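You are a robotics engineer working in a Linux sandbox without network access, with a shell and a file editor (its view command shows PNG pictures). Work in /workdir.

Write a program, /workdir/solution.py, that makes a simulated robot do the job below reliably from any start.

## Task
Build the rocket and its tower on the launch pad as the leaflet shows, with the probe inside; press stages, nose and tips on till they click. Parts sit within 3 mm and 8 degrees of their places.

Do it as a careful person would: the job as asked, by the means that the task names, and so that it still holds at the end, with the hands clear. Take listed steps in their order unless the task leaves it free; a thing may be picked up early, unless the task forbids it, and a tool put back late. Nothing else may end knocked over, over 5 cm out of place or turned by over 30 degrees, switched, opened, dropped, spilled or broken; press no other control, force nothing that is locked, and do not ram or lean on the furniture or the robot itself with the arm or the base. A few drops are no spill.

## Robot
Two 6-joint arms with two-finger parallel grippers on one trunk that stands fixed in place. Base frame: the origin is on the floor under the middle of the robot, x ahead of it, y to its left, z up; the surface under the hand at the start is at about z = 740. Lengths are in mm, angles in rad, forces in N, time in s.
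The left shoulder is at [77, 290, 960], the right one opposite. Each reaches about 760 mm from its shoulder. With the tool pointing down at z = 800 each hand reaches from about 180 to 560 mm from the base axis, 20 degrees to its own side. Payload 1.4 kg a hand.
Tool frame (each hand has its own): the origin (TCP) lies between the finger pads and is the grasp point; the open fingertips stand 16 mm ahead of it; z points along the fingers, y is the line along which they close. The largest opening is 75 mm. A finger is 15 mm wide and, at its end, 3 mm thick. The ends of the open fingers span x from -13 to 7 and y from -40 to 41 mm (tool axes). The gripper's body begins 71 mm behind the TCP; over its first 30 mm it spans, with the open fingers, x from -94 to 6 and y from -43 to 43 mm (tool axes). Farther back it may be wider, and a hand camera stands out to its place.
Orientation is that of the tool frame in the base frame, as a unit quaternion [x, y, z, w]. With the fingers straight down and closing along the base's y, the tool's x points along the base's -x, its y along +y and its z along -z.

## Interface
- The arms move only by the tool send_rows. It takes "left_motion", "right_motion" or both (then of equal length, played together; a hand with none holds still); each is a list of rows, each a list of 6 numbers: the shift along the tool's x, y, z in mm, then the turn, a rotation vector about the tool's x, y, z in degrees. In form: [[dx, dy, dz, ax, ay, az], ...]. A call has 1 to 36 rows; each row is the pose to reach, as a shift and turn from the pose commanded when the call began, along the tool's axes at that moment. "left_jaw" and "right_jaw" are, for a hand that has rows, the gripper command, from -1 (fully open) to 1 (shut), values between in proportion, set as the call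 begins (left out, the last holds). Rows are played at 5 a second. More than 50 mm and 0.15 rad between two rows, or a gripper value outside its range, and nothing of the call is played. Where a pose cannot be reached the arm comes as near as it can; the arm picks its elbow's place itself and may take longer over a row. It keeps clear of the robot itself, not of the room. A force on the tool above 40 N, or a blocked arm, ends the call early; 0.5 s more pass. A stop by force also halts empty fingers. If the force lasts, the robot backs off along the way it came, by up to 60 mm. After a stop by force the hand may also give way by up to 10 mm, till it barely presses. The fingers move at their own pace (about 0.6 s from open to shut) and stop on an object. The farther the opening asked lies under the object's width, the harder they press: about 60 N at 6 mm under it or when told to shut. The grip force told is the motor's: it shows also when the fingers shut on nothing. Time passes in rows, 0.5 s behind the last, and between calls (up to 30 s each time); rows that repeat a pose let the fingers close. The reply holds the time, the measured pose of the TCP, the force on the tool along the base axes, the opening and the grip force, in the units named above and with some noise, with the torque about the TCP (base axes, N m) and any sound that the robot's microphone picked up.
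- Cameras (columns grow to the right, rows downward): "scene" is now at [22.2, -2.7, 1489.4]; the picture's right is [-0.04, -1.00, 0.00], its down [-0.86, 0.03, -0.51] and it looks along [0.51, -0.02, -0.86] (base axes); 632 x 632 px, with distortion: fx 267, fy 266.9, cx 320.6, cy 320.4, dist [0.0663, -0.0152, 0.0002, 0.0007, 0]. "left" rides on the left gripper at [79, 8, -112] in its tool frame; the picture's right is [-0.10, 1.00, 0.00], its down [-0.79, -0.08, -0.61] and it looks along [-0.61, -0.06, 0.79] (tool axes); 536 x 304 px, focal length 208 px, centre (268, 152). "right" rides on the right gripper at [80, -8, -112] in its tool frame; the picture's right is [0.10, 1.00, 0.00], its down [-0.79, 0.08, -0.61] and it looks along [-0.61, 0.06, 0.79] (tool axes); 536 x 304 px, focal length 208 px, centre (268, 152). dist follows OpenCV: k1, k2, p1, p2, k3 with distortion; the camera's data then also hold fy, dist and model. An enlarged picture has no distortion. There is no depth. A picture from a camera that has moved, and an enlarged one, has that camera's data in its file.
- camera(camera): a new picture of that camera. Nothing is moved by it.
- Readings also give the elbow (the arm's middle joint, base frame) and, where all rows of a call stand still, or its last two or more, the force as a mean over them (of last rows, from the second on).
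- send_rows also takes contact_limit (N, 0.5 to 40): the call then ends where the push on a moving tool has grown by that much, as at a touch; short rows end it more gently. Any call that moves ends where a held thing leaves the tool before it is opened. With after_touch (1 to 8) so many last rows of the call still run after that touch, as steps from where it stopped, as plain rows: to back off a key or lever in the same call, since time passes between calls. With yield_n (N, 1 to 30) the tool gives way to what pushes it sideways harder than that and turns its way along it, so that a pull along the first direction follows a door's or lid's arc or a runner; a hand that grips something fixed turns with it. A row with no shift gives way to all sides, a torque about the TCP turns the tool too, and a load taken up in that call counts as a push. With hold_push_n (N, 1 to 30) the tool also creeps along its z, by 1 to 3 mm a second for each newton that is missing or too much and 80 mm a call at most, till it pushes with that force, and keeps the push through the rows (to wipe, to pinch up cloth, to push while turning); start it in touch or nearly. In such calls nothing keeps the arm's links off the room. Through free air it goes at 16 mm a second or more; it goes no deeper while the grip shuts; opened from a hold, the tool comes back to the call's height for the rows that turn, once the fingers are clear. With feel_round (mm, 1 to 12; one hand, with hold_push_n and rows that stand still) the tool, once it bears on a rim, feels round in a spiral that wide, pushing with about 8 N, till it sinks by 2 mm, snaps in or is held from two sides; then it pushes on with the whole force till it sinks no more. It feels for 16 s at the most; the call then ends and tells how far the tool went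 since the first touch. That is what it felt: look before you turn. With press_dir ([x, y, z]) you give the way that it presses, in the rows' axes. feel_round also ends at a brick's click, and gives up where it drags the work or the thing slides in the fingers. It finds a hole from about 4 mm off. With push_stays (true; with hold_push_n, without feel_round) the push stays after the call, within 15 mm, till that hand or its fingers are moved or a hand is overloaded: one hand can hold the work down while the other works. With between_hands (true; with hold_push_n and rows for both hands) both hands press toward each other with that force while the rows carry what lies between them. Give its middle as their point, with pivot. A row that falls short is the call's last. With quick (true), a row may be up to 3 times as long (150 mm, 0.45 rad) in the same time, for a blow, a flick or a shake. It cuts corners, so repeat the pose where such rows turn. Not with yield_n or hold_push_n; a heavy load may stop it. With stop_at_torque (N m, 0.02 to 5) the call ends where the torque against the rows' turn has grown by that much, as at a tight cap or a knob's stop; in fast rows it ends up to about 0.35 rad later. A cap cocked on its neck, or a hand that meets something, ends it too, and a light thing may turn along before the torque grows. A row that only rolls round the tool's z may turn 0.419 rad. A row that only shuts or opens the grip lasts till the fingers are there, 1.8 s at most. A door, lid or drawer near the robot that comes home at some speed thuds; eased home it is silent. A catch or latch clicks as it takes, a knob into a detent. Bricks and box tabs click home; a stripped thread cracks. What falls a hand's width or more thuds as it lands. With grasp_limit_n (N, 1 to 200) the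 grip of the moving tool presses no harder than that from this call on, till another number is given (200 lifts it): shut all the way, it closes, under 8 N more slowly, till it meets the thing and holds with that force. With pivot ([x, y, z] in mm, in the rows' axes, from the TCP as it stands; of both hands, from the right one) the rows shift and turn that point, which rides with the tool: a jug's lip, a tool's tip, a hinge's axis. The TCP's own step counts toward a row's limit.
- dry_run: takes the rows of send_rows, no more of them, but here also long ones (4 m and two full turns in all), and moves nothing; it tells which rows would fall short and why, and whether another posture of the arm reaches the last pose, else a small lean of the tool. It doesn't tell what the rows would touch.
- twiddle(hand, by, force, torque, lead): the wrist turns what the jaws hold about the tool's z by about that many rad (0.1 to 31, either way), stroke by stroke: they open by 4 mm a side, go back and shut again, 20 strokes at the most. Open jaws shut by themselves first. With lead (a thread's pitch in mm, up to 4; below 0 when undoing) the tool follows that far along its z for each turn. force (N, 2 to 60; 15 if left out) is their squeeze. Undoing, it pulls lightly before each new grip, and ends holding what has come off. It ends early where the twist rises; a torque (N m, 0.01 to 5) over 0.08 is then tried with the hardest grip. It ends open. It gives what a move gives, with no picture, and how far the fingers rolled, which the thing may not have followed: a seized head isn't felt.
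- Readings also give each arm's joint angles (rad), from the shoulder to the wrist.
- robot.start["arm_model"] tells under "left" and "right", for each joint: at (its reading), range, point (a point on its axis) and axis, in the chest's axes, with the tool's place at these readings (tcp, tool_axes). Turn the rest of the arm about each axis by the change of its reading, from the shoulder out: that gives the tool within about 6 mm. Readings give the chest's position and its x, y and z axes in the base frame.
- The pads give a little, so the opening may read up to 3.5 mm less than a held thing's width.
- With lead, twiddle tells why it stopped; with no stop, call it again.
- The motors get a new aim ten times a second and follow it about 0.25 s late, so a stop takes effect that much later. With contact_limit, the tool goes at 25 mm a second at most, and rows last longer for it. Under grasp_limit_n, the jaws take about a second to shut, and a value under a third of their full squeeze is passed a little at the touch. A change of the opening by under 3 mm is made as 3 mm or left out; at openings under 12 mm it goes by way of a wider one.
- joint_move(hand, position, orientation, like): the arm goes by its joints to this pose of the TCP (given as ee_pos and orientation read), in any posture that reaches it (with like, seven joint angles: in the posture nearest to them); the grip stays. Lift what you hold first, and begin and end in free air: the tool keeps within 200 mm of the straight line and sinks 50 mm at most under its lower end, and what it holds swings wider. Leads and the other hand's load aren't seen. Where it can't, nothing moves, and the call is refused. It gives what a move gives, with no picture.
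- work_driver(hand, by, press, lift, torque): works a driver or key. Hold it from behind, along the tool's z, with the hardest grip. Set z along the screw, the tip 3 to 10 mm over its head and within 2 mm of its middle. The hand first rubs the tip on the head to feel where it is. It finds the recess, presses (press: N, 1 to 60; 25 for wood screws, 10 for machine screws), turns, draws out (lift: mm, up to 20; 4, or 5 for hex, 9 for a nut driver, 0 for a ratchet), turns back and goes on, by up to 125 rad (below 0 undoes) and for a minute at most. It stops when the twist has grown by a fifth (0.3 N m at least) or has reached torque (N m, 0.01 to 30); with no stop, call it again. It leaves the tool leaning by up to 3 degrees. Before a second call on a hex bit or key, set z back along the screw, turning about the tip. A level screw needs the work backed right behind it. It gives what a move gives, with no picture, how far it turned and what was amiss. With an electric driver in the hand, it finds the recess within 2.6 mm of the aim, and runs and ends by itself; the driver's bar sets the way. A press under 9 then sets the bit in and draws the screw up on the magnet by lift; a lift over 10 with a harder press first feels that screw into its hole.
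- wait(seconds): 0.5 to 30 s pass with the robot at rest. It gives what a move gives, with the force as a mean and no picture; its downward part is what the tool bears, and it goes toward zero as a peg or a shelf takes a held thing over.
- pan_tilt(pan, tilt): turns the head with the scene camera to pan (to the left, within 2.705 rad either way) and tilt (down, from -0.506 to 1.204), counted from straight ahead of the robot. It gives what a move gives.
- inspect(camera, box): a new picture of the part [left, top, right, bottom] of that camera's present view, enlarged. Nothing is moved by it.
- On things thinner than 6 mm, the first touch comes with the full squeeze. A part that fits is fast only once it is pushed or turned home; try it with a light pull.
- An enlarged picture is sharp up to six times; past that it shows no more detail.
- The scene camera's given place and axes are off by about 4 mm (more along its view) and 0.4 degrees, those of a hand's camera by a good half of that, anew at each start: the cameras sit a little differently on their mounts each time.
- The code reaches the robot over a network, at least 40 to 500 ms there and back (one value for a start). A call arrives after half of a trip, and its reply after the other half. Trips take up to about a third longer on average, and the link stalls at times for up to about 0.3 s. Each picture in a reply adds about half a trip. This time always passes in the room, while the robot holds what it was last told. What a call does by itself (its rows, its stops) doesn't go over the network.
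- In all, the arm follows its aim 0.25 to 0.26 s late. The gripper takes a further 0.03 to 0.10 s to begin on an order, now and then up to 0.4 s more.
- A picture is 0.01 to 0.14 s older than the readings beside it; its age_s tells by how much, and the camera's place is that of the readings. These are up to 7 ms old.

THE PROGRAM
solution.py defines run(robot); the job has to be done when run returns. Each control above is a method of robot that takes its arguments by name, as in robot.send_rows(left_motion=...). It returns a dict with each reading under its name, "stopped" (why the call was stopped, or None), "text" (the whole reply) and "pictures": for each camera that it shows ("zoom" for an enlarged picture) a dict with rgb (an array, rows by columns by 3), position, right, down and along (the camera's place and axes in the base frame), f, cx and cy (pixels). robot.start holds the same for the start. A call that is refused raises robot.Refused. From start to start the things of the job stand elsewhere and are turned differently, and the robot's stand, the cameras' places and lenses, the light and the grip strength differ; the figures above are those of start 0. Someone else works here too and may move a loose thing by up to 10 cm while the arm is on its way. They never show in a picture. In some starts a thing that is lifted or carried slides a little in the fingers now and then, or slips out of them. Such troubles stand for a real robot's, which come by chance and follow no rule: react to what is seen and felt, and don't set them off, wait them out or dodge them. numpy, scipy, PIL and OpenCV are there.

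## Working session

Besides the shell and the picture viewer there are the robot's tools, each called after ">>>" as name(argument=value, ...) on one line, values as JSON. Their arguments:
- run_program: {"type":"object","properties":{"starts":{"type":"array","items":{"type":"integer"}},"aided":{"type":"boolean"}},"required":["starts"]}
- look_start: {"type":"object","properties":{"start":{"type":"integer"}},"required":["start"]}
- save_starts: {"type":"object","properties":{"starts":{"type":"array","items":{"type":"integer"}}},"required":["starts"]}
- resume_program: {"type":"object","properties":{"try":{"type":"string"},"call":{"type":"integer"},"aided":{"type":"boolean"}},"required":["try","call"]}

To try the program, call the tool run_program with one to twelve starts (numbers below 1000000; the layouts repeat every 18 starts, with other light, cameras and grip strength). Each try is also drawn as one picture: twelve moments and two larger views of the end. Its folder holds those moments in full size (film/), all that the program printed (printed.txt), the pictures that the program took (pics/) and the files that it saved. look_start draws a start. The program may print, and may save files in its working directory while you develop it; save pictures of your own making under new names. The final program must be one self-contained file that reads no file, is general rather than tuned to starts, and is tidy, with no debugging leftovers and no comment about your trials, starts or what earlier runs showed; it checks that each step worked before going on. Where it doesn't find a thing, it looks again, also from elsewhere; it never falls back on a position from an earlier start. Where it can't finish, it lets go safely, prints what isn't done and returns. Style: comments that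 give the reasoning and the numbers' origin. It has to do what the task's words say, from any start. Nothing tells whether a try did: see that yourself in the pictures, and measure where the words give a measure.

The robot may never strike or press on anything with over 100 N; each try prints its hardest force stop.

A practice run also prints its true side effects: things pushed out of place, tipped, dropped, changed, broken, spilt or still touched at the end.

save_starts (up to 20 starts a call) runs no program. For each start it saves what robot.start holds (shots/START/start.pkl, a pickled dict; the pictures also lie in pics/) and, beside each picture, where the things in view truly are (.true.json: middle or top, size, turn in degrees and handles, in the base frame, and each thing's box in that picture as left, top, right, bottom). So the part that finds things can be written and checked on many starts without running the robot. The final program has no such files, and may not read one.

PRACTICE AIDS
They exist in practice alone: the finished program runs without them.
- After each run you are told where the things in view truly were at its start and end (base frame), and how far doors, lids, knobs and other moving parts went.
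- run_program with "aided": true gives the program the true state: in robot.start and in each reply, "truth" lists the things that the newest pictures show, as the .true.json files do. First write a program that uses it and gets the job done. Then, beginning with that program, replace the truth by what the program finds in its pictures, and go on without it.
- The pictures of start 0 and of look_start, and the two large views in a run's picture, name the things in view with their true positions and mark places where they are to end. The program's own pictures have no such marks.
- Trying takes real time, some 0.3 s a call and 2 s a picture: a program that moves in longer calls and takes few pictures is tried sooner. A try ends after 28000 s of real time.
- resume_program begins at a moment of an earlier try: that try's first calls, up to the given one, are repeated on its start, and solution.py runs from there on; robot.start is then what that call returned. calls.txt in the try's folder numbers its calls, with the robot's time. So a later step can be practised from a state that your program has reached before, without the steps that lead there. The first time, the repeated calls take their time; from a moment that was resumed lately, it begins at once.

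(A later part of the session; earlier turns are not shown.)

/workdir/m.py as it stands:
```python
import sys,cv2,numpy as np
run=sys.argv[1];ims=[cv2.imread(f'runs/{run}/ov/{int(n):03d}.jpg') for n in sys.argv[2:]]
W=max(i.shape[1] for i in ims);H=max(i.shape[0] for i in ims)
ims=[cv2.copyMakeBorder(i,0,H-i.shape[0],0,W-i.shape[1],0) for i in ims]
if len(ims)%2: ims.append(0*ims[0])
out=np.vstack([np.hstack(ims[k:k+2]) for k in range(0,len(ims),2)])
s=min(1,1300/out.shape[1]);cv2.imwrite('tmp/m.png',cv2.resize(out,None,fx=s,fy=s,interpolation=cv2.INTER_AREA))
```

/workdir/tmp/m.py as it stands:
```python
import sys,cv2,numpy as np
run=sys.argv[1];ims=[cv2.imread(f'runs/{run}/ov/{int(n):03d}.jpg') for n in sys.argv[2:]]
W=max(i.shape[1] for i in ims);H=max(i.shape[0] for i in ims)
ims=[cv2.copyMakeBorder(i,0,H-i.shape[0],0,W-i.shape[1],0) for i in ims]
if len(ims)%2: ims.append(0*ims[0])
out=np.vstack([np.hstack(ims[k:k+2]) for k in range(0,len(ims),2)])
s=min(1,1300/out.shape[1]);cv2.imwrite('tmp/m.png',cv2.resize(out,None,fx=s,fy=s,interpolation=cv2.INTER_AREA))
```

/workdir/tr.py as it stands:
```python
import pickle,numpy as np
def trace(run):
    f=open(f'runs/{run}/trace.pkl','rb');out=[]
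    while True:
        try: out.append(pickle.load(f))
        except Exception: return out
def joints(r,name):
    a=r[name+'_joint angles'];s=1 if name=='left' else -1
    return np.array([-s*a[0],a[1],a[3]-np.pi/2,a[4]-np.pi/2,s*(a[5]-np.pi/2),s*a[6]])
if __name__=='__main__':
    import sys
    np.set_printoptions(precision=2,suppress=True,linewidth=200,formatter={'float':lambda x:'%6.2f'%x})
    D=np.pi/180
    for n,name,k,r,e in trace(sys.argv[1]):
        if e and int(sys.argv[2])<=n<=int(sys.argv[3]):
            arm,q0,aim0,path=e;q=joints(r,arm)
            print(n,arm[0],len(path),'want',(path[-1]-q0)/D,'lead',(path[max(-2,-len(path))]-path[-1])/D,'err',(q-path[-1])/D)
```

>>> run_program(starts=[100,101,102,103,104,105,106,107,108,109,110,111], aided=true)

```text
start 100: the program ran to its end; ended at 1561 s after 812 calls; force stops 0; side effects: none; picture: runs/045_start100/film.png
truly, at the start (base frame, mm): rocket tail middle [424.0, 344.0, 774.0], turned 56.0 degrees; rocket fin middle [360.0, 144.0, 766.0], turned -23.0 degrees; rocket fin middle [346.0, 111.0, 766.0], turned -23.0 degrees; rocket fin middle [332.0, 78.0, 766.0], turned -23.0 degrees; rocket fin middle [317.0, 45.0, 766.0], turned -23.0 degrees; space probe middle [624.0, 170.0, 755.0], turned 123.0 degrees; side booster middle [496.0, -276.0, 777.0], turned -25.0 degrees; side booster middle [506.0, -76.0, 777.0], turned -118.0 degrees; side booster middle [577.0, -124.0, 777.0], turned 39.0 degrees; side booster middle [333.0, -120.0, 777.0], turned -86.0 degrees; launch tower middle [456.0, 200.0, 817.0], turned -109.0 degrees; tower arm middle [523.0, -187.0, 746.0], turned 175.0 degrees; lower tank middle [391.0, 257.0, 767.0], turned 150.0 degrees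; tapered collar middle [377.0, 441.0, 755.0], turned -3.0 degrees; upper tank middle [576.0, 283.0, 759.0], turned -108.0 degrees; nose cone middle [530.0, 407.0, 758.0], turned -121.0 degrees
truly, at the end (base frame, mm): rocket tail middle [510.0, 31.0, 787.0], turned 0.0 degrees; rocket fin middle [474.0, 31.0, 791.0], turned 180.0 degrees; rocket fin middle [547.0, 31.0, 791.0], turned 0.0 degrees; rocket fin middle [511.0, 67.0, 791.0], turned 90.0 degrees; rocket fin middle [510.0, -6.0, 791.0], turned -90.0 degrees; side booster middle [477.0, -2.0, 790.0], turned 14.0 degrees; side booster middle [477.0, 64.0, 790.0], turned -110.0 degrees; side booster middle [544.0, 64.0, 790.0], turned 59.0 degrees; side booster middle [544.0, -2.0, 790.0], turned -63.0 degrees; launch tower middle [510.0, 121.0, 830.0], turned -90.0 degrees; tower arm middle [510.0, 93.0, 898.0], turned -90.0 degrees; lower tank middle [510.0, 31.0, 840.0], turned -156.0 degrees; tapered collar middle [510.0, 31.0, 874.0], turned 45.0 degrees; upper tank middle [510.0, 31.0, 899.0], turned -99.0 degrees; nose cone middle [510.0, 31.0, 939.0], turned -140.0 degrees; booster tip middle [477.0, 64.0, 833.0], turned 179.0 degrees
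The rocket and its tower are built.

start 101: the program ran to its end; ended at 1639 s after 885 calls; force stops 0; side effects: none; picture: runs/045_start101/film.png
truly, at the start (base frame, mm): rocket tail middle [341.0, 137.0, 774.0], turned -121.0 degrees; rocket fin middle [361.0, -20.0, 766.0], turned 14.0 degrees; rocket fin middle [370.0, -55.0, 766.0], turned 14.0 degrees; rocket fin middle [379.0, -90.0, 766.0], turned 14.0 degrees; rocket fin middle [388.0, -125.0, 766.0], turned 14.0 degrees; space probe middle [626.0, 148.0, 755.0], turned 153.0 degrees; side booster middle [471.0, -394.0, 777.0], turned -119.0 degrees; side booster middle [359.0, -316.0, 777.0], turned -101.0 degrees; side booster middle [679.0, 21.0, 777.0], turned 73.0 degrees; side booster middle [550.0, -323.0, 777.0], turned 125.0 degrees; launch tower middle [656.0, 204.0, 817.0], turned -111.0 degrees; tower arm middle [632.0, -181.0, 746.0], turned -66.0 degrees; lower tank middle [520.0, 370.0, 767.0], turned 17.0 degrees; tapered collar middle [464.0, 137.0, 755.0], turned -81.0 degrees; upper tank middle [462.0, 282.0, 759.0], turned -66.0 degrees; nose cone middle [651.0, 302.0, 758.0], turned -35.0 degrees
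truly, at the end (base frame, mm): rocket tail middle [561.0, -19.0, 787.0], turned 180.0 degrees; rocket fin middle [560.0, 17.0, 791.0], turned 90.0 degrees; rocket fin middle [524.0, -20.0, 791.0], turned 180.0 degrees; rocket fin middle [561.0, -56.0, 791.0], turned -90.0 degrees; side booster middle [594.0, -52.0, 790.0], turned -141.0 degrees; side booster middle [527.0, 14.0, 790.0], turned -42.0 degrees; side booster middle [528.0, -52.0, 790.0], turned 62.0 degrees; side booster middle [594.0, 14.0, 790.0], turned -165.0 degrees; launch tower middle [560.0, 71.0, 830.0], turned -91.0 degrees; tower arm middle [559.0, 44.0, 898.0], turned -91.0 degrees; lower tank middle [561.0, -19.0, 840.0], turned 0.0 degrees; tapered collar middle [561.0, -19.0, 874.0], turned -118.0 degrees; upper tank middle [561.0, -19.0, 899.0], turned -54.0 degrees; nose cone middle [561.0, -19.0, 939.0], turned 72.0 degrees; booster tip middle [594.0, 14.0, 833.0], turned 147.0 degrees; booster tip middle [528.0, -52.0, 833.0], turned -157.0 degrees
Setback: the tip is not where it was
The rocket and its tower are built.

start 102: the program ran to its end; ended at 1560 s after 734 calls; force stops 0; side effects: none; picture: runs/045_start102/film.png
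truly, at the start (base frame, mm): rocket tail middle [637.0, 117.0, 774.0], turned 80.0 degrees; rocket fin middle [348.0, 7.0, 766.0], turned 6.0 degrees; rocket fin middle [352.0, -29.0, 766.0], turned 6.0 degrees; rocket fin middle [355.0, -65.0, 766.0], turned 6.0 degrees; rocket fin middle [359.0, -101.0, 766.0], turned 6.0 degrees; space probe middle [409.0, 367.0, 755.0], turned 20.0 degrees; side booster middle [346.0, -160.0, 777.0], turned 129.0 degrees; side booster middle [503.0, -166.0, 777.0], turned -40.0 degrees; side booster middle [531.0, -348.0, 777.0], turned -43.0 degrees; side booster middle [589.0, -137.0, 777.0], turned 147.0 degrees; launch tower middle [524.0, 153.0, 817.0], turned -126.0 degrees; tower arm middle [521.0, -467.0, 746.0], turned -176.0 degrees; lower tank middle [354.0, 122.0, 767.0], turned 65.0 degrees; tapered collar middle [402.0, 232.0, 755.0], turned 18.0 degrees; upper tank middle [339.0, 370.0, 759.0], turned -114.0 degrees; nose cone middle [560.0, 381.0, 758.0], turned -117.0 degrees
truly, at the end (base frame, mm): rocket tail middle [510.0, -19.0, 787.0], turned 90.0 degrees; rocket fin middle [510.0, 17.0, 791.0], turned 90.0 degrees; rocket fin middle [474.0, -19.0, 791.0], turned 180.0 degrees; rocket fin middle [509.0, -56.0, 791.0], turned -90.0 degrees; side booster middle [544.0, -52.0, 790.0], turned 148.0 degrees; side booster middle [477.0, 14.0, 790.0], turned -72.0 degrees; side booster middle [544.0, 14.0, 790.0], turned 5.0 degrees; side booster middle [477.0, -52.0, 790.0], turned 169.0 degrees; launch tower middle [510.0, 71.0, 830.0], turned -91.0 degrees; tower arm middle [509.0, 44.0, 898.0], turned -91.0 degrees; lower tank middle [510.0, -19.0, 839.0], turned 9.0 degrees; tapered collar middle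 [510.0, -19.0, 873.0], turned -68.0 degrees; upper tank middle [510.0, -19.0, 899.0], turned -88.0 degrees; nose cone middle [510.0, -19.0, 939.0], turned -158.0 degrees; booster tip middle [477.0, -52.0, 833.0], turned -140.0 degrees; booster tip middle [544.0, -52.0, 833.0], turned -81.0 degrees
The rocket and its tower are built.

start 103: the program ran to its end; ended at 1531 s after 822 calls; force stops 0; side effects: none; picture: runs/045_start103/film.png
truly, at the start (base frame, mm): rocket tail middle [570.0, 344.0, 774.0], turned -101.0 degrees; rocket fin middle [436.0, 158.0, 766.0], turned -1.0 degrees; rocket fin middle [435.0, 122.0, 766.0], turned -1.0 degrees; rocket fin middle [434.0, 86.0, 766.0], turned -1.0 degrees; rocket fin middle [433.0, 50.0, 766.0], turned -1.0 degrees; space probe middle [383.0, 263.0, 755.0], turned -5.0 degrees; side booster middle [506.0, 210.0, 777.0], turned -43.0 degrees; side booster middle [402.0, -1.0, 777.0], turned -103.0 degrees; side booster middle [579.0, -208.0, 777.0], turned 98.0 degrees; side booster middle [690.0, -45.0, 777.0], turned -73.0 degrees; launch tower middle [687.0, 201.0, 817.0], turned -68.0 degrees; tower arm middle [612.0, -86.0, 746.0], turned 174.0 degrees; lower tank middle [415.0, 468.0, 767.0], turned 87.0 degrees; tapered collar middle [332.0, 366.0, 755.0], turned -138.0 degrees; upper tank middle [489.0, 288.0, 759.0], turned -42.0 degrees; nose cone middle [690.0, 341.0, 758.0], turned 83.0 degrees
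truly, at the end (base frame, mm): rocket tail middle [561.0, 31.0, 787.0], turned -180.0 degrees; rocket fin middle [560.0, -6.0, 791.0], turned -90.0 degrees; rocket fin middle [561.0, 67.0, 791.0], turned 90.0 degrees; rocket fin middle [524.0, 31.0, 791.0], turned -180.0 degrees; side booster middle [594.0, -2.0, 790.0], turned -85.0 degrees; side booster middle [594.0, 64.0, 790.0], turned -40.0 degrees; side booster middle [527.0, 64.0, 790.0], turned 87.0 degrees; side booster middle [527.0, -2.0, 790.0], turned -74.0 degrees; launch tower middle [560.0, 121.0, 830.0], turned -90.0 degrees; tower arm middle [560.0, 93.0, 898.0], turned -90.0 degrees; lower tank middle [561.0, 31.0, 840.0], turned 42.0 degrees; tapered collar middle [561.0, 31.0, 874.0], turned 97.0 degrees; upper tank middle [561.0, 31.0, 899.0], turned -68.0 degrees; nose cone middle [561.0, 31.0, 939.0], turned -73.0 degrees; booster tip middle [527.0, -2.0, 833.0], turned -47.0 degrees; booster tip middle [594.0, -2.0, 833.0], turned 102.0 degrees
The rocket and its tower are built.

start 104: the program ran to its end; ended at 1442 s after 761 calls; force stops 0; side effects: none; picture: runs/045_start104/film.png
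truly, at the start (base frame, mm): rocket tail middle [386.0, 240.0, 774.0], turned 155.0 degrees; rocket fin middle [347.0, 121.0, 766.0], turned -5.0 degrees; rocket fin middle [344.0, 85.0, 766.0], turned -5.0 degrees; rocket fin middle [341.0, 49.0, 766.0], turned -5.0 degrees; rocket fin middle [338.0, 13.0, 766.0], turned -5.0 degrees; space probe middle [303.0, 319.0, 755.0], turned -147.0 degrees; side booster middle [362.0, -260.0, 777.0], turned -122.0 degrees; side booster middle [658.0, -42.0, 777.0], turned -34.0 degrees; side booster middle [653.0, -248.0, 777.0], turned 180.0 degrees; side booster middle [350.0, -63.0, 777.0], turned 170.0 degrees; launch tower middle [463.0, 241.0, 817.0], turned -78.0 degrees; tower arm middle [643.0, -120.0, 746.0], turned 8.0 degrees; lower tank middle [338.0, 476.0, 767.0], turned -2.0 degrees; tapered collar middle [575.0, 326.0, 755.0], turned 167.0 degrees; upper tank middle [676.0, 74.0, 759.0], turned -180.0 degrees; nose cone middle [430.0, 470.0, 758.0], turned 42.0 degrees
truly, at the end (base frame, mm): rocket tail middle [510.0, 31.0, 787.0], turned 90.0 degrees; rocket fin middle [510.0, 67.0, 791.0], turned 90.0 degrees; rocket fin middle [546.0, 31.0, 791.0], turned 0.0 degrees; rocket fin middle [510.0, -6.0, 791.0], turned -90.0 degrees; rocket fin middle [474.0, 31.0, 791.0], turned 180.0 degrees; side booster middle [544.0, -2.0, 790.0], turned -102.0 degrees; side booster middle [477.0, -2.0, 790.0], turned -15.0 degrees; side booster middle [477.0, 64.0, 790.0], turned 158.0 degrees; side booster middle [544.0, 64.0, 790.0], turned -107.0 degrees; launch tower middle [510.0, 121.0, 830.0], turned -90.0 degrees; tower arm middle [509.0, 94.0, 898.0], turned -90.0 degrees; lower tank middle [510.0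, 31.0, 840.0], turned 42.0 degrees; tapered collar middle [510.0, 31.0, 874.0], turned 172.0 degrees; upper tank middle [510.0, 31.0, 899.0], turned -134.0 degrees; nose cone middle [510.0, 31.0, 939.0], turned -159.0 degrees; booster tip middle [477.0, -2.0, 833.0], turned 96.0 degrees
The rocket and its tower are built.

start 105: the program ran to its end; ended at 1769 s after 806 calls; force stops 1, the hardest at 40 N; side effects: none; picture: runs/045_start105/film.png
truly, at the start (base frame, mm): rocket tail middle [390.0, 144.0, 774.0], turned -4.0 degrees; rocket fin middle [441.0, -7.0, 766.0], turned -2.0 degrees; rocket fin middle [440.0, -43.0, 766.0], turned -2.0 degrees; rocket fin middle [439.0, -79.0, 766.0], turned -2.0 degrees; rocket fin middle [438.0, -115.0, 766.0], turned -2.0 degrees; space probe middle [416.0, 59.0, 755.0], turned 138.0 degrees; side booster middle [621.0, -240.0, 777.0], turned -101.0 degrees; side booster middle [333.0, -45.0, 777.0], turned 148.0 degrees; side booster middle [583.0, -133.0, 777.0], turned -39.0 degrees; side booster middle [555.0, -246.0, 777.0], turned -108.0 degrees; launch tower middle [522.0, 131.0, 817.0], turned -105.0 degrees; tower arm middle [383.0, -267.0, 746.0], turned -89.0 degrees; lower tank middle [486.0, 377.0, 767.0], turned 113.0 degrees; tapered collar middle [651.0, 310.0, 755.0], turned 143.0 degrees; upper tank middle [720.0, 227.0, 759.0], turned 65.0 degrees; nose cone middle [421.0, 239.0, 758.0], turned -170.0 degrees
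truly, at the end (base frame, mm): rocket tail middle [561.0, -19.0, 787.0], turned 0.0 degrees; rocket fin middle [561.0, 17.0, 791.0], turned 90.0 degrees; rocket fin middle [524.0, -19.0, 791.0], turned -180.0 degrees; rocket fin middle [560.0, -55.0, 791.0], turned -90.0 degrees; side booster middle [527.0, -52.0, 790.0], turned -71.0 degrees; side booster middle [594.0, -52.0, 790.0], turned 168.0 degrees; side booster middle [594.0, 14.0, 790.0], turned -20.0 degrees; side booster middle [528.0, 14.0, 790.0], turned -126.0 degrees; launch tower middle [560.0, 71.0, 830.0], turned -91.0 degrees; tower arm middle [560.0, 43.0, 898.0], turned -91.0 degrees; lower tank middle [561.0, -19.0, 840.0], turned 95.0 degrees; tapered collar middle [561.0, -19.0, 874.0], turned 136.0 degrees; upper tank middle [561.0, -19.0, 899.0], turned 80.0 degrees; nose cone middle [561.0, -19.0, 939.0], turned 175.0 degrees; booster tip middle [527.0, -52.0, 833.0], turned 94.0 degrees; booster tip middle [594.0, 14.0, 833.0], turned 51.0 degrees
Setback: the right arm did not get where it was sent
Setback: the right arm was stopped on its way
The rocket and its tower are built.

start 106: the program ran to its end; ended at 1362 s after 787 calls; force stops 0; side effects: none; picture: runs/045_start106/film.png
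truly, at the start (base frame, mm): rocket tail middle [423.0, 320.0, 774.0], turned 115.0 degrees; rocket fin middle [322.0, 28.0, 766.0], turned -14.0 degrees; rocket fin middle [313.0, -7.0, 766.0], turned -14.0 degrees; rocket fin middle [304.0, -42.0, 766.0], turned -14.0 degrees; rocket fin middle [296.0, -77.0, 766.0], turned -14.0 degrees; space probe middle [306.0, 111.0, 755.0], turned 129.0 degrees; side booster middle [569.0, -371.0, 777.0], turned 16.0 degrees; side booster middle [287.0, -263.0, 777.0], turned 7.0 degrees; side booster middle [613.0, -298.0, 777.0], turned -109.0 degrees; side booster middle [356.0, -304.0, 777.0], turned 163.0 degrees; launch tower middle [521.0, 151.0, 817.0], turned -72.0 degrees; tower arm middle [465.0, -301.0, 746.0], turned 63.0 degrees; lower tank middle [576.0, 260.0, 767.0], turned 26.0 degrees; tapered collar middle [606.0, 63.0, 755.0], turned 109.0 degrees; upper tank middle [433.0, 112.0, 759.0], turned -3.0 degrees; nose cone middle [395.0, 237.0, 758.0], turned 82.0 degrees
truly, at the end (base frame, mm): rocket tail middle [460.0, -69.0, 787.0], turned 0.0 degrees; rocket fin middle [497.0, -68.0, 791.0], turned 0.0 degrees; rocket fin middle [460.0, -33.0, 791.0], turned 90.0 degrees; rocket fin middle [461.0, -105.0, 791.0], turned -90.0 degrees; rocket fin middle [424.0, -69.0, 791.0], turned -180.0 degrees; side booster middle [494.0, -36.0, 790.0], turned 67.0 degrees; side booster middle [427.0, -102.0, 790.0], turned -35.0 degrees; side booster middle [427.0, -35.0, 790.0], turned -142.0 degrees; side booster middle [493.0, -102.0, 790.0], turned -160.0 degrees; launch tower middle [460.0, 21.0, 830.0], turned -180.0 degrees; tower arm middle [460.0, -7.0, 898.0], turned -90.0 degrees; lower tank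 middle [460.0, -69.0, 840.0], turned -56.0 degrees; tapered collar middle [460.0, -69.0, 874.0], turned 40.0 degrees; upper tank middle [460.0, -69.0, 899.0], turned -43.0 degrees; nose cone middle [460.0, -69.0, 939.0], turned 70.0 degrees; booster tip middle [427.0, -35.0, 833.0], turned -97.0 degrees
The rocket and its tower are built.

start 107: the program ran to its end; ended at 1720 s after 803 calls; force stops 0; side effects: none; picture: runs/045_start107/film.png
truly, at the start (base frame, mm): rocket tail middle [491.0, 234.0, 774.0], turned -70.0 degrees; rocket fin middle [417.0, 113.0, 766.0], turned 2.0 degrees; rocket fin middle [419.0, 77.0, 766.0], turned 2.0 degrees; rocket fin middle [420.0, 41.0, 766.0], turned 2.0 degrees; rocket fin middle [421.0, 5.0, 766.0], turned 2.0 degrees; space probe middle [609.0, 323.0, 755.0], turned -19.0 degrees; side booster middle [361.0, 233.0, 777.0], turned -9.0 degrees; side booster middle [646.0, -273.0, 777.0], turned -26.0 degrees; side booster middle [379.0, -79.0, 777.0], turned -31.0 degrees; side booster middle [732.0, -44.0, 777.0], turned 90.0 degrees; launch tower middle [580.0, 207.0, 817.0], turned -114.0 degrees; tower arm middle [551.0, -124.0, 746.0], turned 155.0 degrees; lower tank middle [482.0, 458.0, 767.0], turned 15.0 degrees; tapered collar middle [351.0, 435.0, 755.0], turned -102.0 degrees; upper tank middle [399.0, 323.0, 759.0], turned -117.0 degrees; nose cone middle [687.0, 202.0, 758.0], turned 16.0 degrees
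truly, at the end (base frame, mm): rocket tail middle [561.0, 31.0, 787.0], turned -90.0 degrees; rocket fin middle [560.0, 67.0, 791.0], turned 90.0 degrees; rocket fin middle [561.0, -6.0, 791.0], turned -90.0 degrees; rocket fin middle [524.0, 31.0, 791.0], turned -180.0 degrees; side booster middle [593.0, -2.0, 790.0], turned -113.0 degrees; side booster middle [527.0, 64.0, 790.0], turned -39.0 degrees; side booster middle [594.0, 64.0, 790.0], turned 43.0 degrees; side booster middle [527.0, -2.0, 790.0], turned 100.0 degrees; launch tower middle [560.0, 121.0, 830.0], turned -90.0 degrees; tower arm middle [560.0, 93.0, 898.0], turned -90.0 degrees; lower tank middle [561.0, 31.0, 840.0], turned -2.0 degrees; tapered collar middle [561.0, 31.0, 874.0], turned -79.0 degrees; upper tank middle [561.0, 31.0, 899.0], turned 135.0 degrees; nose cone middle [561.0, 31.0, 939.0], turned -74.0 degrees; booster tip middle [593.0, -2.0, 833.0], turned -52.0 degrees; booster tip middle [594.0, 64.0, 833.0], turned -87.0 degrees
The rocket and its tower are built.

start 108: the program ran to its end; ended at 1783 s after 842 calls; force stops 0; side effects: none; picture: runs/045_start108/film.png
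truly, at the start (base frame, mm): rocket tail middle [321.0, 264.0, 774.0], turned -50.0 degrees; rocket fin middle [381.0, 17.0, 766.0], turned -15.0 degrees; rocket fin middle [372.0, -18.0, 766.0], turned -15.0 degrees; rocket fin middle [363.0, -53.0, 766.0], turned -15.0 degrees; rocket fin middle [354.0, -88.0, 766.0], turned -15.0 degrees; space probe middle [571.0, 192.0, 755.0], turned 36.0 degrees; side booster middle [638.0, -51.0, 777.0], turned 109.0 degrees; side booster middle [394.0, -323.0, 777.0], turned -126.0 degrees; side booster middle [360.0, -242.0, 777.0], turned 161.0 degrees; side booster middle [346.0, -148.0, 777.0], turned -145.0 degrees; launch tower middle [558.0, 149.0, 817.0], turned -85.0 degrees; tower arm middle [683.0, 4.0, 746.0], turned 11.0 degrees; lower tank middle [483.0, 416.0, 767.0], turned 57.0 degrees; tapered collar middle [440.0, 100.0, 755.0], turned -103.0 degrees; upper tank middle [342.0, 87.0, 759.0], turned -152.0 degrees; nose cone middle [682.0, 130.0, 758.0], turned -60.0 degrees
truly, at the end (base frame, mm): rocket tail middle [510.0, -69.0, 787.0], turned -1.0 degrees; rocket fin middle [474.0, -68.0, 791.0], turned 179.0 degrees; rocket fin middle [511.0, -33.0, 791.0], turned 89.0 degrees; rocket fin middle [547.0, -70.0, 791.0], turned -1.0 degrees; rocket fin middle [509.0, -105.0, 791.0], turned -91.0 degrees; side booster middle [544.0, -36.0, 790.0], turned 129.0 degrees; side booster middle [544.0, -102.0, 790.0], turned 130.0 degrees; side booster middle [477.0, -102.0, 790.0], turned 129.0 degrees; side booster middle [477.0, -35.0, 790.0], turned -125.0 degrees; launch tower middle [510.0, 21.0, 830.0], turned -90.0 degrees; tower arm middle [509.0, -6.0, 898.0], turned -90.0 degrees; lower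 tank middle [510.0, -69.0, 840.0], turned 49.0 degrees; tapered collar middle [510.0, -69.0, 874.0], turned -89.0 degrees; upper tank middle [510.0, -69.0, 899.0], turned -174.0 degrees; nose cone middle [510.0, -69.0, 939.0], turned -175.0 degrees; booster tip middle [477.0, -35.0, 833.0], turned 163.0 degrees
Setback: the nose is not between the fingers
The rocket and its tower are built.

start 109: the program ran to its end; ended at 1342 s after 773 calls; force stops 0; side effects: none; picture: runs/045_start109/film.png
truly, at the start (base frame, mm): rocket tail middle [572.0, 213.0, 774.0], turned 104.0 degrees; rocket fin middle [257.0, -30.0, 766.0], turned 3.0 degrees; rocket fin middle [259.0, -66.0, 766.0], turned 3.0 degrees; rocket fin middle [261.0, -102.0, 766.0], turned 3.0 degrees; rocket fin middle [262.0, -138.0, 766.0], turned 3.0 degrees; space probe middle [321.0, 286.0, 755.0], turned 7.0 degrees; side booster middle [591.0, 21.0, 777.0], turned 64.0 degrees; side booster middle [365.0, -322.0, 777.0], turned -29.0 degrees; side booster middle [465.0, -183.0, 777.0], turned 54.0 degrees; side booster middle [349.0, -235.0, 777.0], turned 104.0 degrees; launch tower middle [389.0, 141.0, 817.0], turned -123.0 degrees; tower arm middle [500.0, -271.0, 746.0], turned -80.0 degrees; lower tank middle [323.0, 206.0, 767.0], turned -141.0 degrees; tapered collar middle [483.0, 237.0, 755.0], turned 127.0 degrees; upper tank middle [367.0, 403.0, 759.0], turned -17.0 degrees; nose cone middle [579.0, -71.0, 758.0], turned -125.0 degrees
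truly, at the end (base frame, mm): rocket tail middle [460.0, -69.0, 787.0], turned 90.0 degrees; rocket fin middle [424.0, -69.0, 791.0], turned 180.0 degrees; rocket fin middle [497.0, -69.0, 791.0], turned 0.0 degrees; rocket fin middle [460.0, -105.0, 791.0], turned -90.0 degrees; rocket fin middle [461.0, -33.0, 791.0], turned 90.0 degrees; side booster middle [427.0, -102.0, 790.0], turned 97.0 degrees; side booster middle [494.0, -102.0, 790.0], turned -141.0 degrees; side booster middle [494.0, -35.0, 790.0], turned 73.0 degrees; side booster middle [427.0, -36.0, 790.0], turned -18.0 degrees; launch tower middle [460.0, 20.0, 830.0], turned 179.0 degrees; tower arm middle [460.0, -8.0, 898.0], turned -91.0 degrees; lower tank middle [460.0, -69.0, 840.0], turned 156.0 degrees; tapered collar middle [460.0, -69.0, 874.0], turned 41.0 degrees; upper tank middle [460.0, -69.0, 899.0], turned -34.0 degrees; nose cone middle [460.0, -69.0, 939.0], turned -71.0 degrees; booster tip middle [494.0, -35.0, 833.0], turned -116.0 degrees
The rocket and its tower are built.

start 110: the program ran to its end; ended at 1765 s after 1010 calls; force stops 0; side effects: none; picture: runs/045_start110/film.png
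truly, at the start (base frame, mm): rocket tail middle [414.0, 274.0, 774.0], turned -117.0 degrees; rocket fin middle [388.0, 50.0, 766.0], turned 5.0 degrees; rocket fin middle [391.0, 14.0, 766.0], turned 5.0 degrees; rocket fin middle [395.0, -22.0, 766.0], turned 5.0 degrees; rocket fin middle [398.0, -58.0, 766.0], turned 5.0 degrees; space probe middle [571.0, 379.0, 755.0], turned -130.0 degrees; side booster middle [442.0, 187.0, 777.0], turned -172.0 degrees; side booster middle [478.0, -358.0, 777.0], turned -128.0 degrees; side booster middle [629.0, -155.0, 777.0], turned 139.0 degrees; side booster middle [439.0, -185.0, 777.0], turned 38.0 degrees; launch tower middle [604.0, 164.0, 817.0], turned -110.0 degrees; tower arm middle [514.0, -181.0, 746.0], turned -143.0 degrees; lower tank middle [579.0, 248.0, 767.0], turned 119.0 degrees; tapered collar middle [372.0, 355.0, 755.0], turned 100.0 degrees; upper tank middle [373.0, 174.0, 759.0], turned 162.0 degrees; nose cone middle [629.0, 362.0, 758.0], turned -114.0 degrees
truly, at the end (base frame, mm): rocket tail middle [560.0, -19.0, 787.0], turned -92.0 degrees; rocket fin middle [559.0, -55.0, 791.0], turned -92.0 degrees; rocket fin middle [524.0, -18.0, 791.0], turned 178.0 degrees; rocket fin middle [561.0, 17.0, 791.0], turned 88.0 degrees; side booster middle [527.0, 14.0, 790.0], turned 170.0 degrees; side booster middle [594.0, 14.0, 790.0], turned -78.0 degrees; side booster middle [527.0, -52.0, 790.0], turned 159.0 degrees; side booster middle [594.0, -52.0, 790.0], turned 48.0 degrees; launch tower middle [561.0, 70.0, 830.0], turned -90.0 degrees; tower arm middle [560.0, 42.0, 898.0], turned -90.0 degrees; lower tank middle [560.0, -19.0, 840.0], turned 167.0 degrees; tapered collar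 middle [560.0, -19.0, 874.0], turned 170.0 degrees; upper tank middle [560.0, -19.0, 899.0], turned 162.0 degrees; nose cone middle [560.0, -19.0, 939.0], turned 174.0 degrees; booster tip middle [594.0, 14.0, 833.0], turned 115.0 degrees; booster tip middle [594.0, -52.0, 833.0], turned -107.0 degrees
Setback: the fin does not go in
Setback: the collar is not where it was
Setback: the nose has slipped out
Setback: the nose is not in the hand
The rocket and its tower are built.

start 111: the program ran to its end; ended at 1899 s after 821 calls; force stops 0; side effects: none; picture: runs/045_start111/film.png
truly, at the start (base frame, mm): rocket tail middle [393.0, 367.0, 774.0], turned 170.0 degrees; rocket fin middle [359.0, -21.0, 766.0], turned 9.0 degrees; rocket fin middle [365.0, -56.0, 766.0], turned 9.0 degrees; rocket fin middle [370.0, -92.0, 766.0], turned 9.0 degrees; rocket fin middle [376.0, -128.0, 766.0], turned 9.0 degrees; space probe middle [414.0, 128.0, 755.0], turned 142.0 degrees; side booster middle [428.0, -266.0, 777.0], turned 51.0 degrees; side booster middle [621.0, -9.0, 777.0], turned -119.0 degrees; side booster middle [357.0, -265.0, 777.0], turned 15.0 degrees; side booster middle [394.0, -332.0, 777.0], turned 106.0 degrees; launch tower middle [606.0, 119.0, 817.0], turned -114.0 degrees; tower arm middle [543.0, -222.0, 746.0], turned -34.0 degrees; lower tank middle [576.0, 392.0, 767.0], turned -126.0 degrees; tapered collar middle [320.0, 121.0, 755.0], turned -90.0 degrees; upper tank middle [627.0, 179.0, 759.0], turned 27.0 degrees; nose cone middle [507.0, 156.0, 758.0], turned -142.0 degrees
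truly, at the end (base frame, mm): rocket tail middle [510.0, -69.0, 787.0], turned 179.0 degrees; rocket fin middle [546.0, -69.0, 791.0], turned -1.0 degrees; rocket fin middle [510.0, -33.0, 791.0], turned 89.0 degrees; rocket fin middle [509.0, -105.0, 791.0], turned -91.0 degrees; rocket fin middle [474.0, -69.0, 791.0], turned 179.0 degrees; side booster middle [544.0, -35.0, 790.0], turned 157.0 degrees; side booster middle [477.0, -102.0, 790.0], turned -68.0 degrees; side booster middle [477.0, -36.0, 790.0], turned 54.0 degrees; side booster middle [544.0, -102.0, 790.0], turned 4.0 degrees; launch tower middle [510.0, 21.0, 830.0], turned 179.0 degrees; tower arm middle [510.0, -7.0, 898.0], turned -91.0 degrees; lower tank middle [510.0, -69.0, 839.0], turned -135.0 degrees; tapered collar middle [510.0, -69.0, 874.0], turned -117.0 degrees; upper tank middle [510.0, -69.0, 899.0], turned 101.0 degrees; nose cone middle [510.0, -69.0, 939.0], turned -145.0 degrees; booster tip middle [477.0, -102.0, 833.0], turned -72.0 degrees
Setback: the tip is not where it was
Setback: the tower arm has slipped out
Setback: the tower arm is not in the hand
Setback: the tower arm has slipped out
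Setback: the tower arm is not in the hand
The rocket and its tower are built.
```

```bash
cd /workdir; n=$(grep -n "SETBACK" runs/045_start105/log.txt | head -1 | cut -d: -f1); sed -n "$((n-14)),$((n+26))p" runs/045_start105/log.txt | cut -c1-210 | grep -v "pic err"; echo ======; n=$(grep -n "SETBACK" runs/045_start108/log.txt | head -1 | cut -d: -f1); sed -n "$((n-9)),$((n+14))p" runs/045_start108/log.txt | cut -c1-190
```

```text
    travel 67 [ 47  74 100 117 144 174 174 174 174 174 174 174 174 174 174 174 174 174 174 174 174 174 174 174 174 174 174 174 174 174 174 174 164 128]
    travel 66 [146 174 174 174 174 174 174 174 174 174 174 174 174 174 174 174 174 174 174 174 174 174 154 133 115 101  90  83  84  81  77  56  37]
      pic orient 1068 0.81 [ 0.16  0.12 -0.11 -0.08 -0.59 -0.12]
      pic 41 padd:214/0.77/1.1 rackk:396/0.94/0.6 finn:83/1.00/0.3 finn:76/0.90/0.5 boosr:37/0.81/0.3 tipp:44/1.00/0.7 tipp:24/0.96/0.7 tipp:27/1.00/0.6 collr:13/1.00/0.2 probe:43/0.95/0.3 tower:67/0.96/0.2 tow
      pic 42 rackk:485/0.85/1.0 finn:130/0.94/0.8
  centred after 4 [-0.34 -0.05 -0.08  1.94 -1.13 -1.27]
  gripped 3.1
      pic 43 finn:95/0.97/1.1
  lifted True [-0.16 -0.3  -0.12 -0.75  0.36 -0.35] 3.1
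== step 3 deliver fin right cost 5.86 lean -8 at [554. -68. 802.] seat short 0 t 460 call 154
    travel 22 [26 58 76 76 79 76 73 66 59 58 40]
!! SETBACK the right arm did not get where it was sent
== recover []
      pic 44 padd:101/0.99/0.9 rackk:287/0.91/1.5 finn:43/0.98/0.6 finn:71/0.95/0.2 finn:32/0.90/0.1 taill:301/0.96/0.7 boosr:81/0.95/0.7 tipp:23/0.96/0.2 tipp:24/1.00/0.2 towem:74/0.75/0.4 finn:63/0.89/0.2
== step 3 deliver fin right cost 9.84 lean -8 at [554. -68. 802.] seat short 0 t 473 call 159
    travel 8 [94 97 78 37]
    !! stopped in row 5 (right hand): the force on the tool passed its limit at 40 N (the readings are from after the stop); the commanded pose is now the measured one
!! SETBACK the right arm was stopped on its way
== recover []
      pic 45 padd:100/0.97/0.3 rackk:283/0.90/0.9 finn:40/1.00/0.5 finn:69/0.92/0.3 finn:25/0.75/0.1 taill:285/0.94/0.7 boosr:111/0.98/0.5 tipp:23/1.00/0.1 tipp:31/1.00/0.3 towem:67/0.71/0.4 finn:62/0.88/0.1
== step 3 deliver fin right cost 8.35 lean -8 at [ 450. -367.  771.] table short 0.0 t 487 call 164
    travel 54 [ 91 133 174 174 174 174 174 174 174 174 174 174 174 174 174 174 174 174 174 174 174 174 174 162 129  92  52]
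      pic orient 47 0.75 [-0.02 -0.   -0.01 -0.05  0.1   0.05]
      pic 46 towem:47/0.75/0.2 finn:62/0.91/0.1
    slid fin 0.43 0.91 [ 0.12  3.69  0.17 -1.11 -0.    2.92]
      pic 47 finn:97/0.91/0.5
  put down [0.16 0.   0.4  2.36 0.59 1.31] [-2.6, 1.1, 3.9]
      pic 48 finn:136/0.91/0.2
== step 3 pick fin right cost 1.4 lean 37 at [ 449. -360.  769.] seat short 0 t 512 call 174
    travel 28 [42 63 64 66 70 75 76 74 71 67 64 61 62 45]
      pic orient 97 0.94 [-0.02  0.02  0.04  0.21  0.1   0.02]
      pic 49 finn:97/0.94/0.4
      pic 50 finn:174/0.87/0.9
======
      pic err probe [-1.22 -1.96 -1.03] tilt 0.09 0
    left [ 0.05 -0.09  0.17] [-0.   -0.29  0.01] F [-5.2, 5.2, -2.7]
== step 17 pick nose left cost 16.32 lean -17 at [678. 141. 770.] seat short 0 t 2149 call 678
    travel 33 [ 44  59  51  55  68  84  96 100 102 109 112  99  88  61  51  44  11]
      pic orient 154 0.77 [ 0.    0.07  0.04  0.26 -0.08 -0.18]
      pic 194 nosee:154/0.91/0.7
    slid nose 0.11 0.88 [ 2.71  8.3   0.48 -3.17  0.98  6.86]
      pic 195 nosee:306/0.88/2.1
      pic err nose [-3.02 -6.16 -1.85] tilt 112.74 113
!! SETBACK the nose is not between the fingers
== recover ['nose']
      pic 196 nosee:148/0.12/0.1
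  found nose [706.58 128.94 769.31] -0.41 was [687.58 144.91 767.16]
== step 17 pick nose left cost 19.33 lean 47 at [691. 120. 770.] table short 0.0 t 2175 call 686
    travel 38 [ 42  52  57  81 105 107 111 115 113 109 111 116 108 100  93  74  56  46  30]
      pic orient 90 0.79 [-0.01  0.2   0.12  1.49  0.15  1.09]
      pic 197 nosee:91/0.85/1.0
      pic 198 nosee:144/0.84/0.8
      pic err nose [-2.43 -4.91 -0.37] tilt 113.62 114
  centred after 1 [ 0.48 -0.15  0.01  0.9  -0.79 -0.31]
  gripped 38.9
      pic 199 nosee:139/0.97/0.9
      pic err nose [-2.15 -3.91 -0.68] tilt 113.64 114
  lifted True [-0.13 -0.03 -0.33  0.42  0.6  -0.13] 38.9
```

```bash
cd /workdir; n=$(grep -n "SETBACK" runs/045_start110/log.txt | head -1 | cut -d: -f1); m=$(head -$n runs/045_start110/log.txt | grep -n "== step" | tail -2 | head -1 | cut -d: -f1); sed -n "$m,$((n+60))p" runs/045_start110/log.txt | grep -v "hover\|pic orient\|slide \|travel" | cut -c1-150 | head -90
```

```text
== step 4 pick fin left cost 0.68 lean 37 at [415. -86. 769.] seat short 0 t 618 call 256
      pic 73 padd:78/0.95/0.3 rackk:102/0.97/0.5 finn:89/0.92/0.3 finn:44/0.50/0.4 taill:118/0.91/0.9 boosr:102/0.97/0.3 boosr:49/0.80/0.1 boosr:106/0
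      pic err tower arm [-1.23 -3.17  0.23] tilt 0.0 0
    slid fin 0.46 0.64 [-0.02  0.05 -0.24 -4.28  0.44  0.34]
      pic 74 finn:164/0.64/0.8
      pic err fin [-2.76 -3.18 -3.47] tilt 0.0 8
  centred after 3 [-0.49  0.71 -0.47  0.29 -2.35 -0.76]
  gripped 3.1
    slid fin 0.44 0.77 [ 0.52  0.01  0.38 -2.01 -0.22  4.32]
      pic 75 finn:35/0.77/1.2
      pic err fin [-2.34 -4.87  1.69] tilt 0.35 8
  lifted True [ 0.18 -0.01 -0.61 -4.16  0.18 -2.14] 3.1
== step 4 deliver fin left cost 0.36 lean 37 at [502. -21. 797.] seat short 0 t 640 call 269
      pic 76 padd:188/0.80/0.8 finn:67/0.98/0.1 finn:66/0.88/0.4 taill:484/0.96/0.5 boosr:116/0.96/0.2 tipp:21/1.00/0.2 lowek:78/0.94/0.3 tower:97/0.9
      pic err fin [ 0.38 -1.09  0.68] tilt 0.47 8
      pic 77 padd:270/0.74/0.6 finn:62/0.72/0.1 finn:59/0.86/0.2 taill:458/0.91/0.4 finn:34/0.93/0.2
      pic err fin [ 0.36 -2.17  0.6 ] tilt 0.61 8
      pic 78 padd:264/0.77/1.1 finn:59/0.75/0.2 finn:56/0.88/0.3 taill:376/0.94/0.5 finn:33/0.89/0.2
      pic err fin [ 0.49 -1.24  0.68] tilt 0.04 8
      pic 79 padd:267/0.80/0.6 finn:60/0.74/0.1 finn:56/0.79/0.2 taill:388/0.94/0.7 finn:34/0.93/0.2
      pic err fin [ 0.65 -2.01  1.01] tilt 0.43 8
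    landed [-0.09  0.82 41.81] [ 0.01 -0.06 -0.02] F [-2.4, 3.3, 0.8]
      pic 80 padd:272/0.81/0.4 finn:59/0.74/0.1 finn:56/0.72/0.2 taill:355/0.94/0.3 finn:34/0.93/0.1
      pic err fin [ 1.24 -1.39  0.31] tilt 0.67 7
    slid [-2.35  0.42 41.36] [0.19 0.66 0.07] F [0.1, 0.1, 3.2]
      pic 81 padd:241/0.29/0.2
      pic 82 padd:271/0.80/0.9 finn:60/0.83/0.3 finn:56/0.75/0.2 taill:347/0.97/1.4 finn:40/0.86/0.1
      pic err fin [ 1.15 -2.03  0.29] tilt 0.38 8
      pic 83 padd:241/0.32/0.2
      pic 84 padd:269/0.78/0.5 finn:60/0.82/0.2 finn:56/0.76/0.2 taill:370/0.94/1.3 finn:34/0.93/0.2
      pic err fin [ 0.91 -1.82  0.56] tilt 0.1 8
      pic 85 padd:249/0.27/0.2
      pic 86 padd:269/0.81/0.7 finn:59/0.80/0.1 finn:56/0.78/0.2 taill:397/0.94/0.8 finn:34/0.96/0.1
      pic err fin [ 1.56 -1.55 -0.21] tilt 0.73 8
      pic 87 padd:249/0.38/0.2 taill:13/0.53/0.1
      pic 88 padd:267/0.80/0.8 finn:60/0.77/0.1 finn:56/0.75/0.2 taill:387/0.93/0.9 finn:34/0.99/0.1
      pic err fin [ 1.47 -1.35  0.82] tilt 0.62 8
    landed [-0.86  0.33 41.8 ] [-0.42  0.33 -0.32] F [-2.8, 2.0, -0.2]
      pic 89 padd:236/0.30/0.1
      pic 90 padd:274/0.81/0.3 finn:59/0.68/0.2 finn:56/0.68/0.1 taill:364/0.97/0.9 finn:34/0.93/0.2
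      pic err fin [ 1.39 -2.06 -0.03] tilt 1.52 7
    slid [-2.89  0.61 41.41] [-0.2   1.45 -0.16] F [-2.5, 1.4, 2.3]
      pic 91 padd:253/0.33/0.2 taill:17/0.53/0.1
      pic 92 padd:277/0.78/0.5 finn:60/0.82/0.3 finn:58/0.76/0.2 taill:388/0.95/0.5 finn:36/0.84/0.1
      pic err fin [ 1.27 -1.6   0.47] tilt 1.15 7
      pic 93 padd:253/0.34/0.2 taill:15/0.67/0.1
      pic 94 padd:268/0.73/0.7 finn:59/0.86/0.2 finn:56/0.70/0.2 taill:401/0.95/0.6 finn:36/0.96/0.1
      pic err fin [ 0.93 -1.41 -0.38] tilt 0.2 8
      pic 95 padd:251/0.32/0.2
      pic 96 padd:270/0.75/0.6 finn:59/0.78/0.1 finn:56/0.78/0.2 taill:374/0.94/0.6 finn:36/0.99/0.1
      pic err fin [ 1.17 -2.44  0.5 ] tilt 0.53 8
      pic 97 padd:249/0.33/0.2 taill:13/0.62/0.0
      pic 98 padd:271/0.74/0.4 finn:59/0.87/0.2 finn:56/0.67/0.2 taill:376/0.95/1.5 finn:36/0.96/0.1
      pic err fin [ 0.76 -2.45  0.34] tilt 0.35 8
    landed [-1.68 -0.13 41.83] [-0.13  0.08  0.75] F [-1.7, 1.5, 0.4]
      pic 99 padd:241/0.34/0.1
      pic 100 padd:272/0.81/0.4 finn:60/0.79/0.1 finn:56/0.73/0.2 taill:364/0.97/1.1 finn:36/0.96/0.1
      pic err fin [ 1.88 -2.13  0.08] tilt 1.1 7
    slid [-3.21  0.68 41.39] [0.19 0.95 0.75] F [-0.3, -0.8, 3.4]
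      pic 101 padd:254/0.39/0.2 taill:18/0.56/0.1
      pic 102 padd:269/0.80/0.8 finn:59/0.74/0.2 finn:59/0.72/0.1 taill:414/0.96/1.1 finn:37/0.99/0.2
      pic err fin [ 0.89 -1.93  0.02] tilt 1.21 7
      pic 103 padd:243/0.35/0.2
      pic 104 padd:268/0.80/0.6 finn:59/0.87/0.1 finn:55/0.71/0.3 taill:373/0.97/1.1 finn:37/0.93/0.1
      pic err fin [ 1.81 -2.19  0.36] tilt 0.23 9
      pic 105 padd:247/0.37/0.2
      pic 106 padd:268/0.76/0.7 finn:59/0.89/0.1 finn:56/0.64/0.1 taill:389/0.94/1.6 finn:37/0.93/0.1
      pic err fin [ 0.76 -1.63 -0.13] tilt 0.61 8
    landed [ 0.89  0.44 41.56] [-0.18  0.11 -0.04] F [-2.8, 2.1, 1.7]
      pic 107 padd:230/0.36/0.1
      pic 108 padd:274/0.80/0.3 finn:60/0.79/0.1 finn:55/0.77/0.1 taill:354/0.97/0.5 finn:37/0.96/0.1
      pic err fin [ 1.89 -1.96  0.08] tilt 1.12 7
    slid [-1.18  0.95 41.35] [0.13 1.01 0.12] F [-0.9, -0.8, 2.0]
      pic 109 padd:260/0.35/0.2 taill:38/0.55/0.1
      pic 110 padd:273/0.79/1.4 finn:60/0.81/0.3 finn:59/0.75/0.2 taill:430/0.95/1.4 finn:38/0.96/0.1
      pic err fin [ 1.4  -1.78  0.1 ] tilt 1.25 7
      pic 111 padd:248/0.39/0.2
      pic 112 padd:265/0.79/0.6 finn:59/0.85/0.1 finn:56/0.78/0.2 taill:355/0.96/1.2 finn:37/0.85/0.1
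      pic err fin [ 1.8  -1.84 -0.25] tilt 0.31 9
      pic 113 padd:252/0.41/0.2 taill:23/0.65/0.1
      pic 114 padd:267/0.80/0.7 finn:59/0.87/0.1 finn:58/0.72/0.2 taill:387/0.96/1.0 finn:38/0.94/0.1
      pic err fin [ 1.93 -1.61  0.47] tilt 0.79 8
      pic 115 padd:256/0.40/0.2 taill:21/0.66/0.0
      pic 116 padd:267/0.78/0.6 finn:59/0.89/0.1 finn:56/0.73/0.1 taill:386/0.94/0.8 finn:38/0.96/0.1
      pic err fin [ 1.61 -2.46  0.24] tilt 0.78 8
    landed [-3.43  0.8  41.15] [-0.48  0.54 -0.11] F [-1.7, 1.9, 0.3]
      pic 117 padd:246/0.37/0.1
      pic 118 padd:270/0.81/0.3 finn:59/0.67/0.2 finn:56/0.76/0.1 taill:364/0.92/0.8 finn:38/0.94/0.1
      pic err fin [ 1.96 -2.38 -0.51] tilt 1.6 7
    slid [-5.36  0.84 40.93] [-0.07  1.52 -0.03] F [0.1, 0.0, 3.4]
```

```bash
cd /workdir; cat tmp/tc.py | head -20; OMP_NUM_THREADS=1 python3 tmp/tc.py 045_start105 155 164 | cut -c1-220; python3 m.py 045_start105 44 45
```

```text
import sys;sys.path.insert(0,'/workdir')
from tr import *
np.set_printoptions(precision=1,suppress=True,linewidth=220,formatter={'float':lambda x:'%5.1f'%x})
D=np.pi/180
for n,name,k,r,e in trace(sys.argv[1]):
    if int(sys.argv[2])<=n<=int(sys.argv[3]):
        if e:
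            arm,q0,aim0,path=e;q=joints(r,arm)
            print(n,arm[0],len(path),'t%.1f'%r['clock'],'pos',np.array(r[arm+'_ee_pos']),'q',q/D,'aim-q',(path[-1]-q)/D,'F',np.array(r[arm+'_contact_force']),'w',r[arm+'_gripper_width'],[l for l in r['text'].split('\n') if l.startswith(('heard','stopped'))])
        elif name=='joint_move':
            arm=k['hand'];print(n,name,'t%.1f'%r['clock'],'pos',np.array(r[arm+'_ee_pos']),'q',joints(r,arm)/D,'F',np.array(r[arm+'_contact_force']),[l for l in r['text'].split('\n') if l.startswith(('heard','stopped'))])
        else: print(n,name,[l for l in r['text'].split('\n') if l.startswith(('heard','stopped'))])
155 r 28 t343.8 pos [583.0 -58.8 854.1] q [ 17.8  70.9 -64.7 -15.2  10.0 -111.7] aim-q [  0.7  -0.8  -3.8   7.5  -1.0   0.3] F [  0.6   0.6  -2.2] w 3.1 []
156 r 6 t346.0 pos [586.1 -57.4 883.4] q [ 18.2  67.8 -64.9 -14.8   9.0 -111.5] aim-q [  0.3   2.3  -3.5   7.2   0.0   0.1] F [ -0.3   0.4   0.2] w 3.1 []
157 joint_move t347.2 pos [588.2 -57.3 880.4] q [ 18.1  67.7 -63.9 -16.1   9.0 -111.5] F [ -7.3  -2.1  -3.1] []
158 r 10 t350.2 pos [563.8 -68.0 948.8] q [ 17.8  56.6 -58.0 -11.3   9.2 -111.2] aim-q [ -0.3   1.4  -0.9   0.0  -0.2   0.0] F [ -0.4   0.2   1.1] w 3.1 []
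159 camera []
160 r 9 t354.0 pos [587.5 -57.5 864.1] q [ 18.2  69.7 -64.5 -16.2   8.7 -111.5] aim-q [  0.3   0.0  -2.4   7.3   0.3   0.2] F [ -6.3  -2.3  -2.5] w 3.1 []
161 r 6 t355.7 pos [575.7 -62.2 841.5] q [ 18.0  70.2 -61.0 -16.2   9.0 -111.4] aim-q [  0.5  -0.5  -5.9   7.3   0.0   0.1] F [  6.0   1.8   0.6] w 3.1 ['stopped in row 5 (right hand): the force on the tool passed its li
162 joint_move t356.8 pos [584.6 -59.4 859.4] q [ 18.0  68.5 -61.2 -17.6   9.0 -111.4] F [ -4.8  -1.6  -0.2] []
163 r 10 t359.6 pos [560.3 -70.0 924.8] q [ 17.7  57.1 -53.9 -13.6   9.1 -111.0] aim-q [ -0.3   0.6  -0.0  -0.3  -0.0  -0.1] F [ -5.0  -0.8  -2.0] w 3.1 []
164 camera []
```

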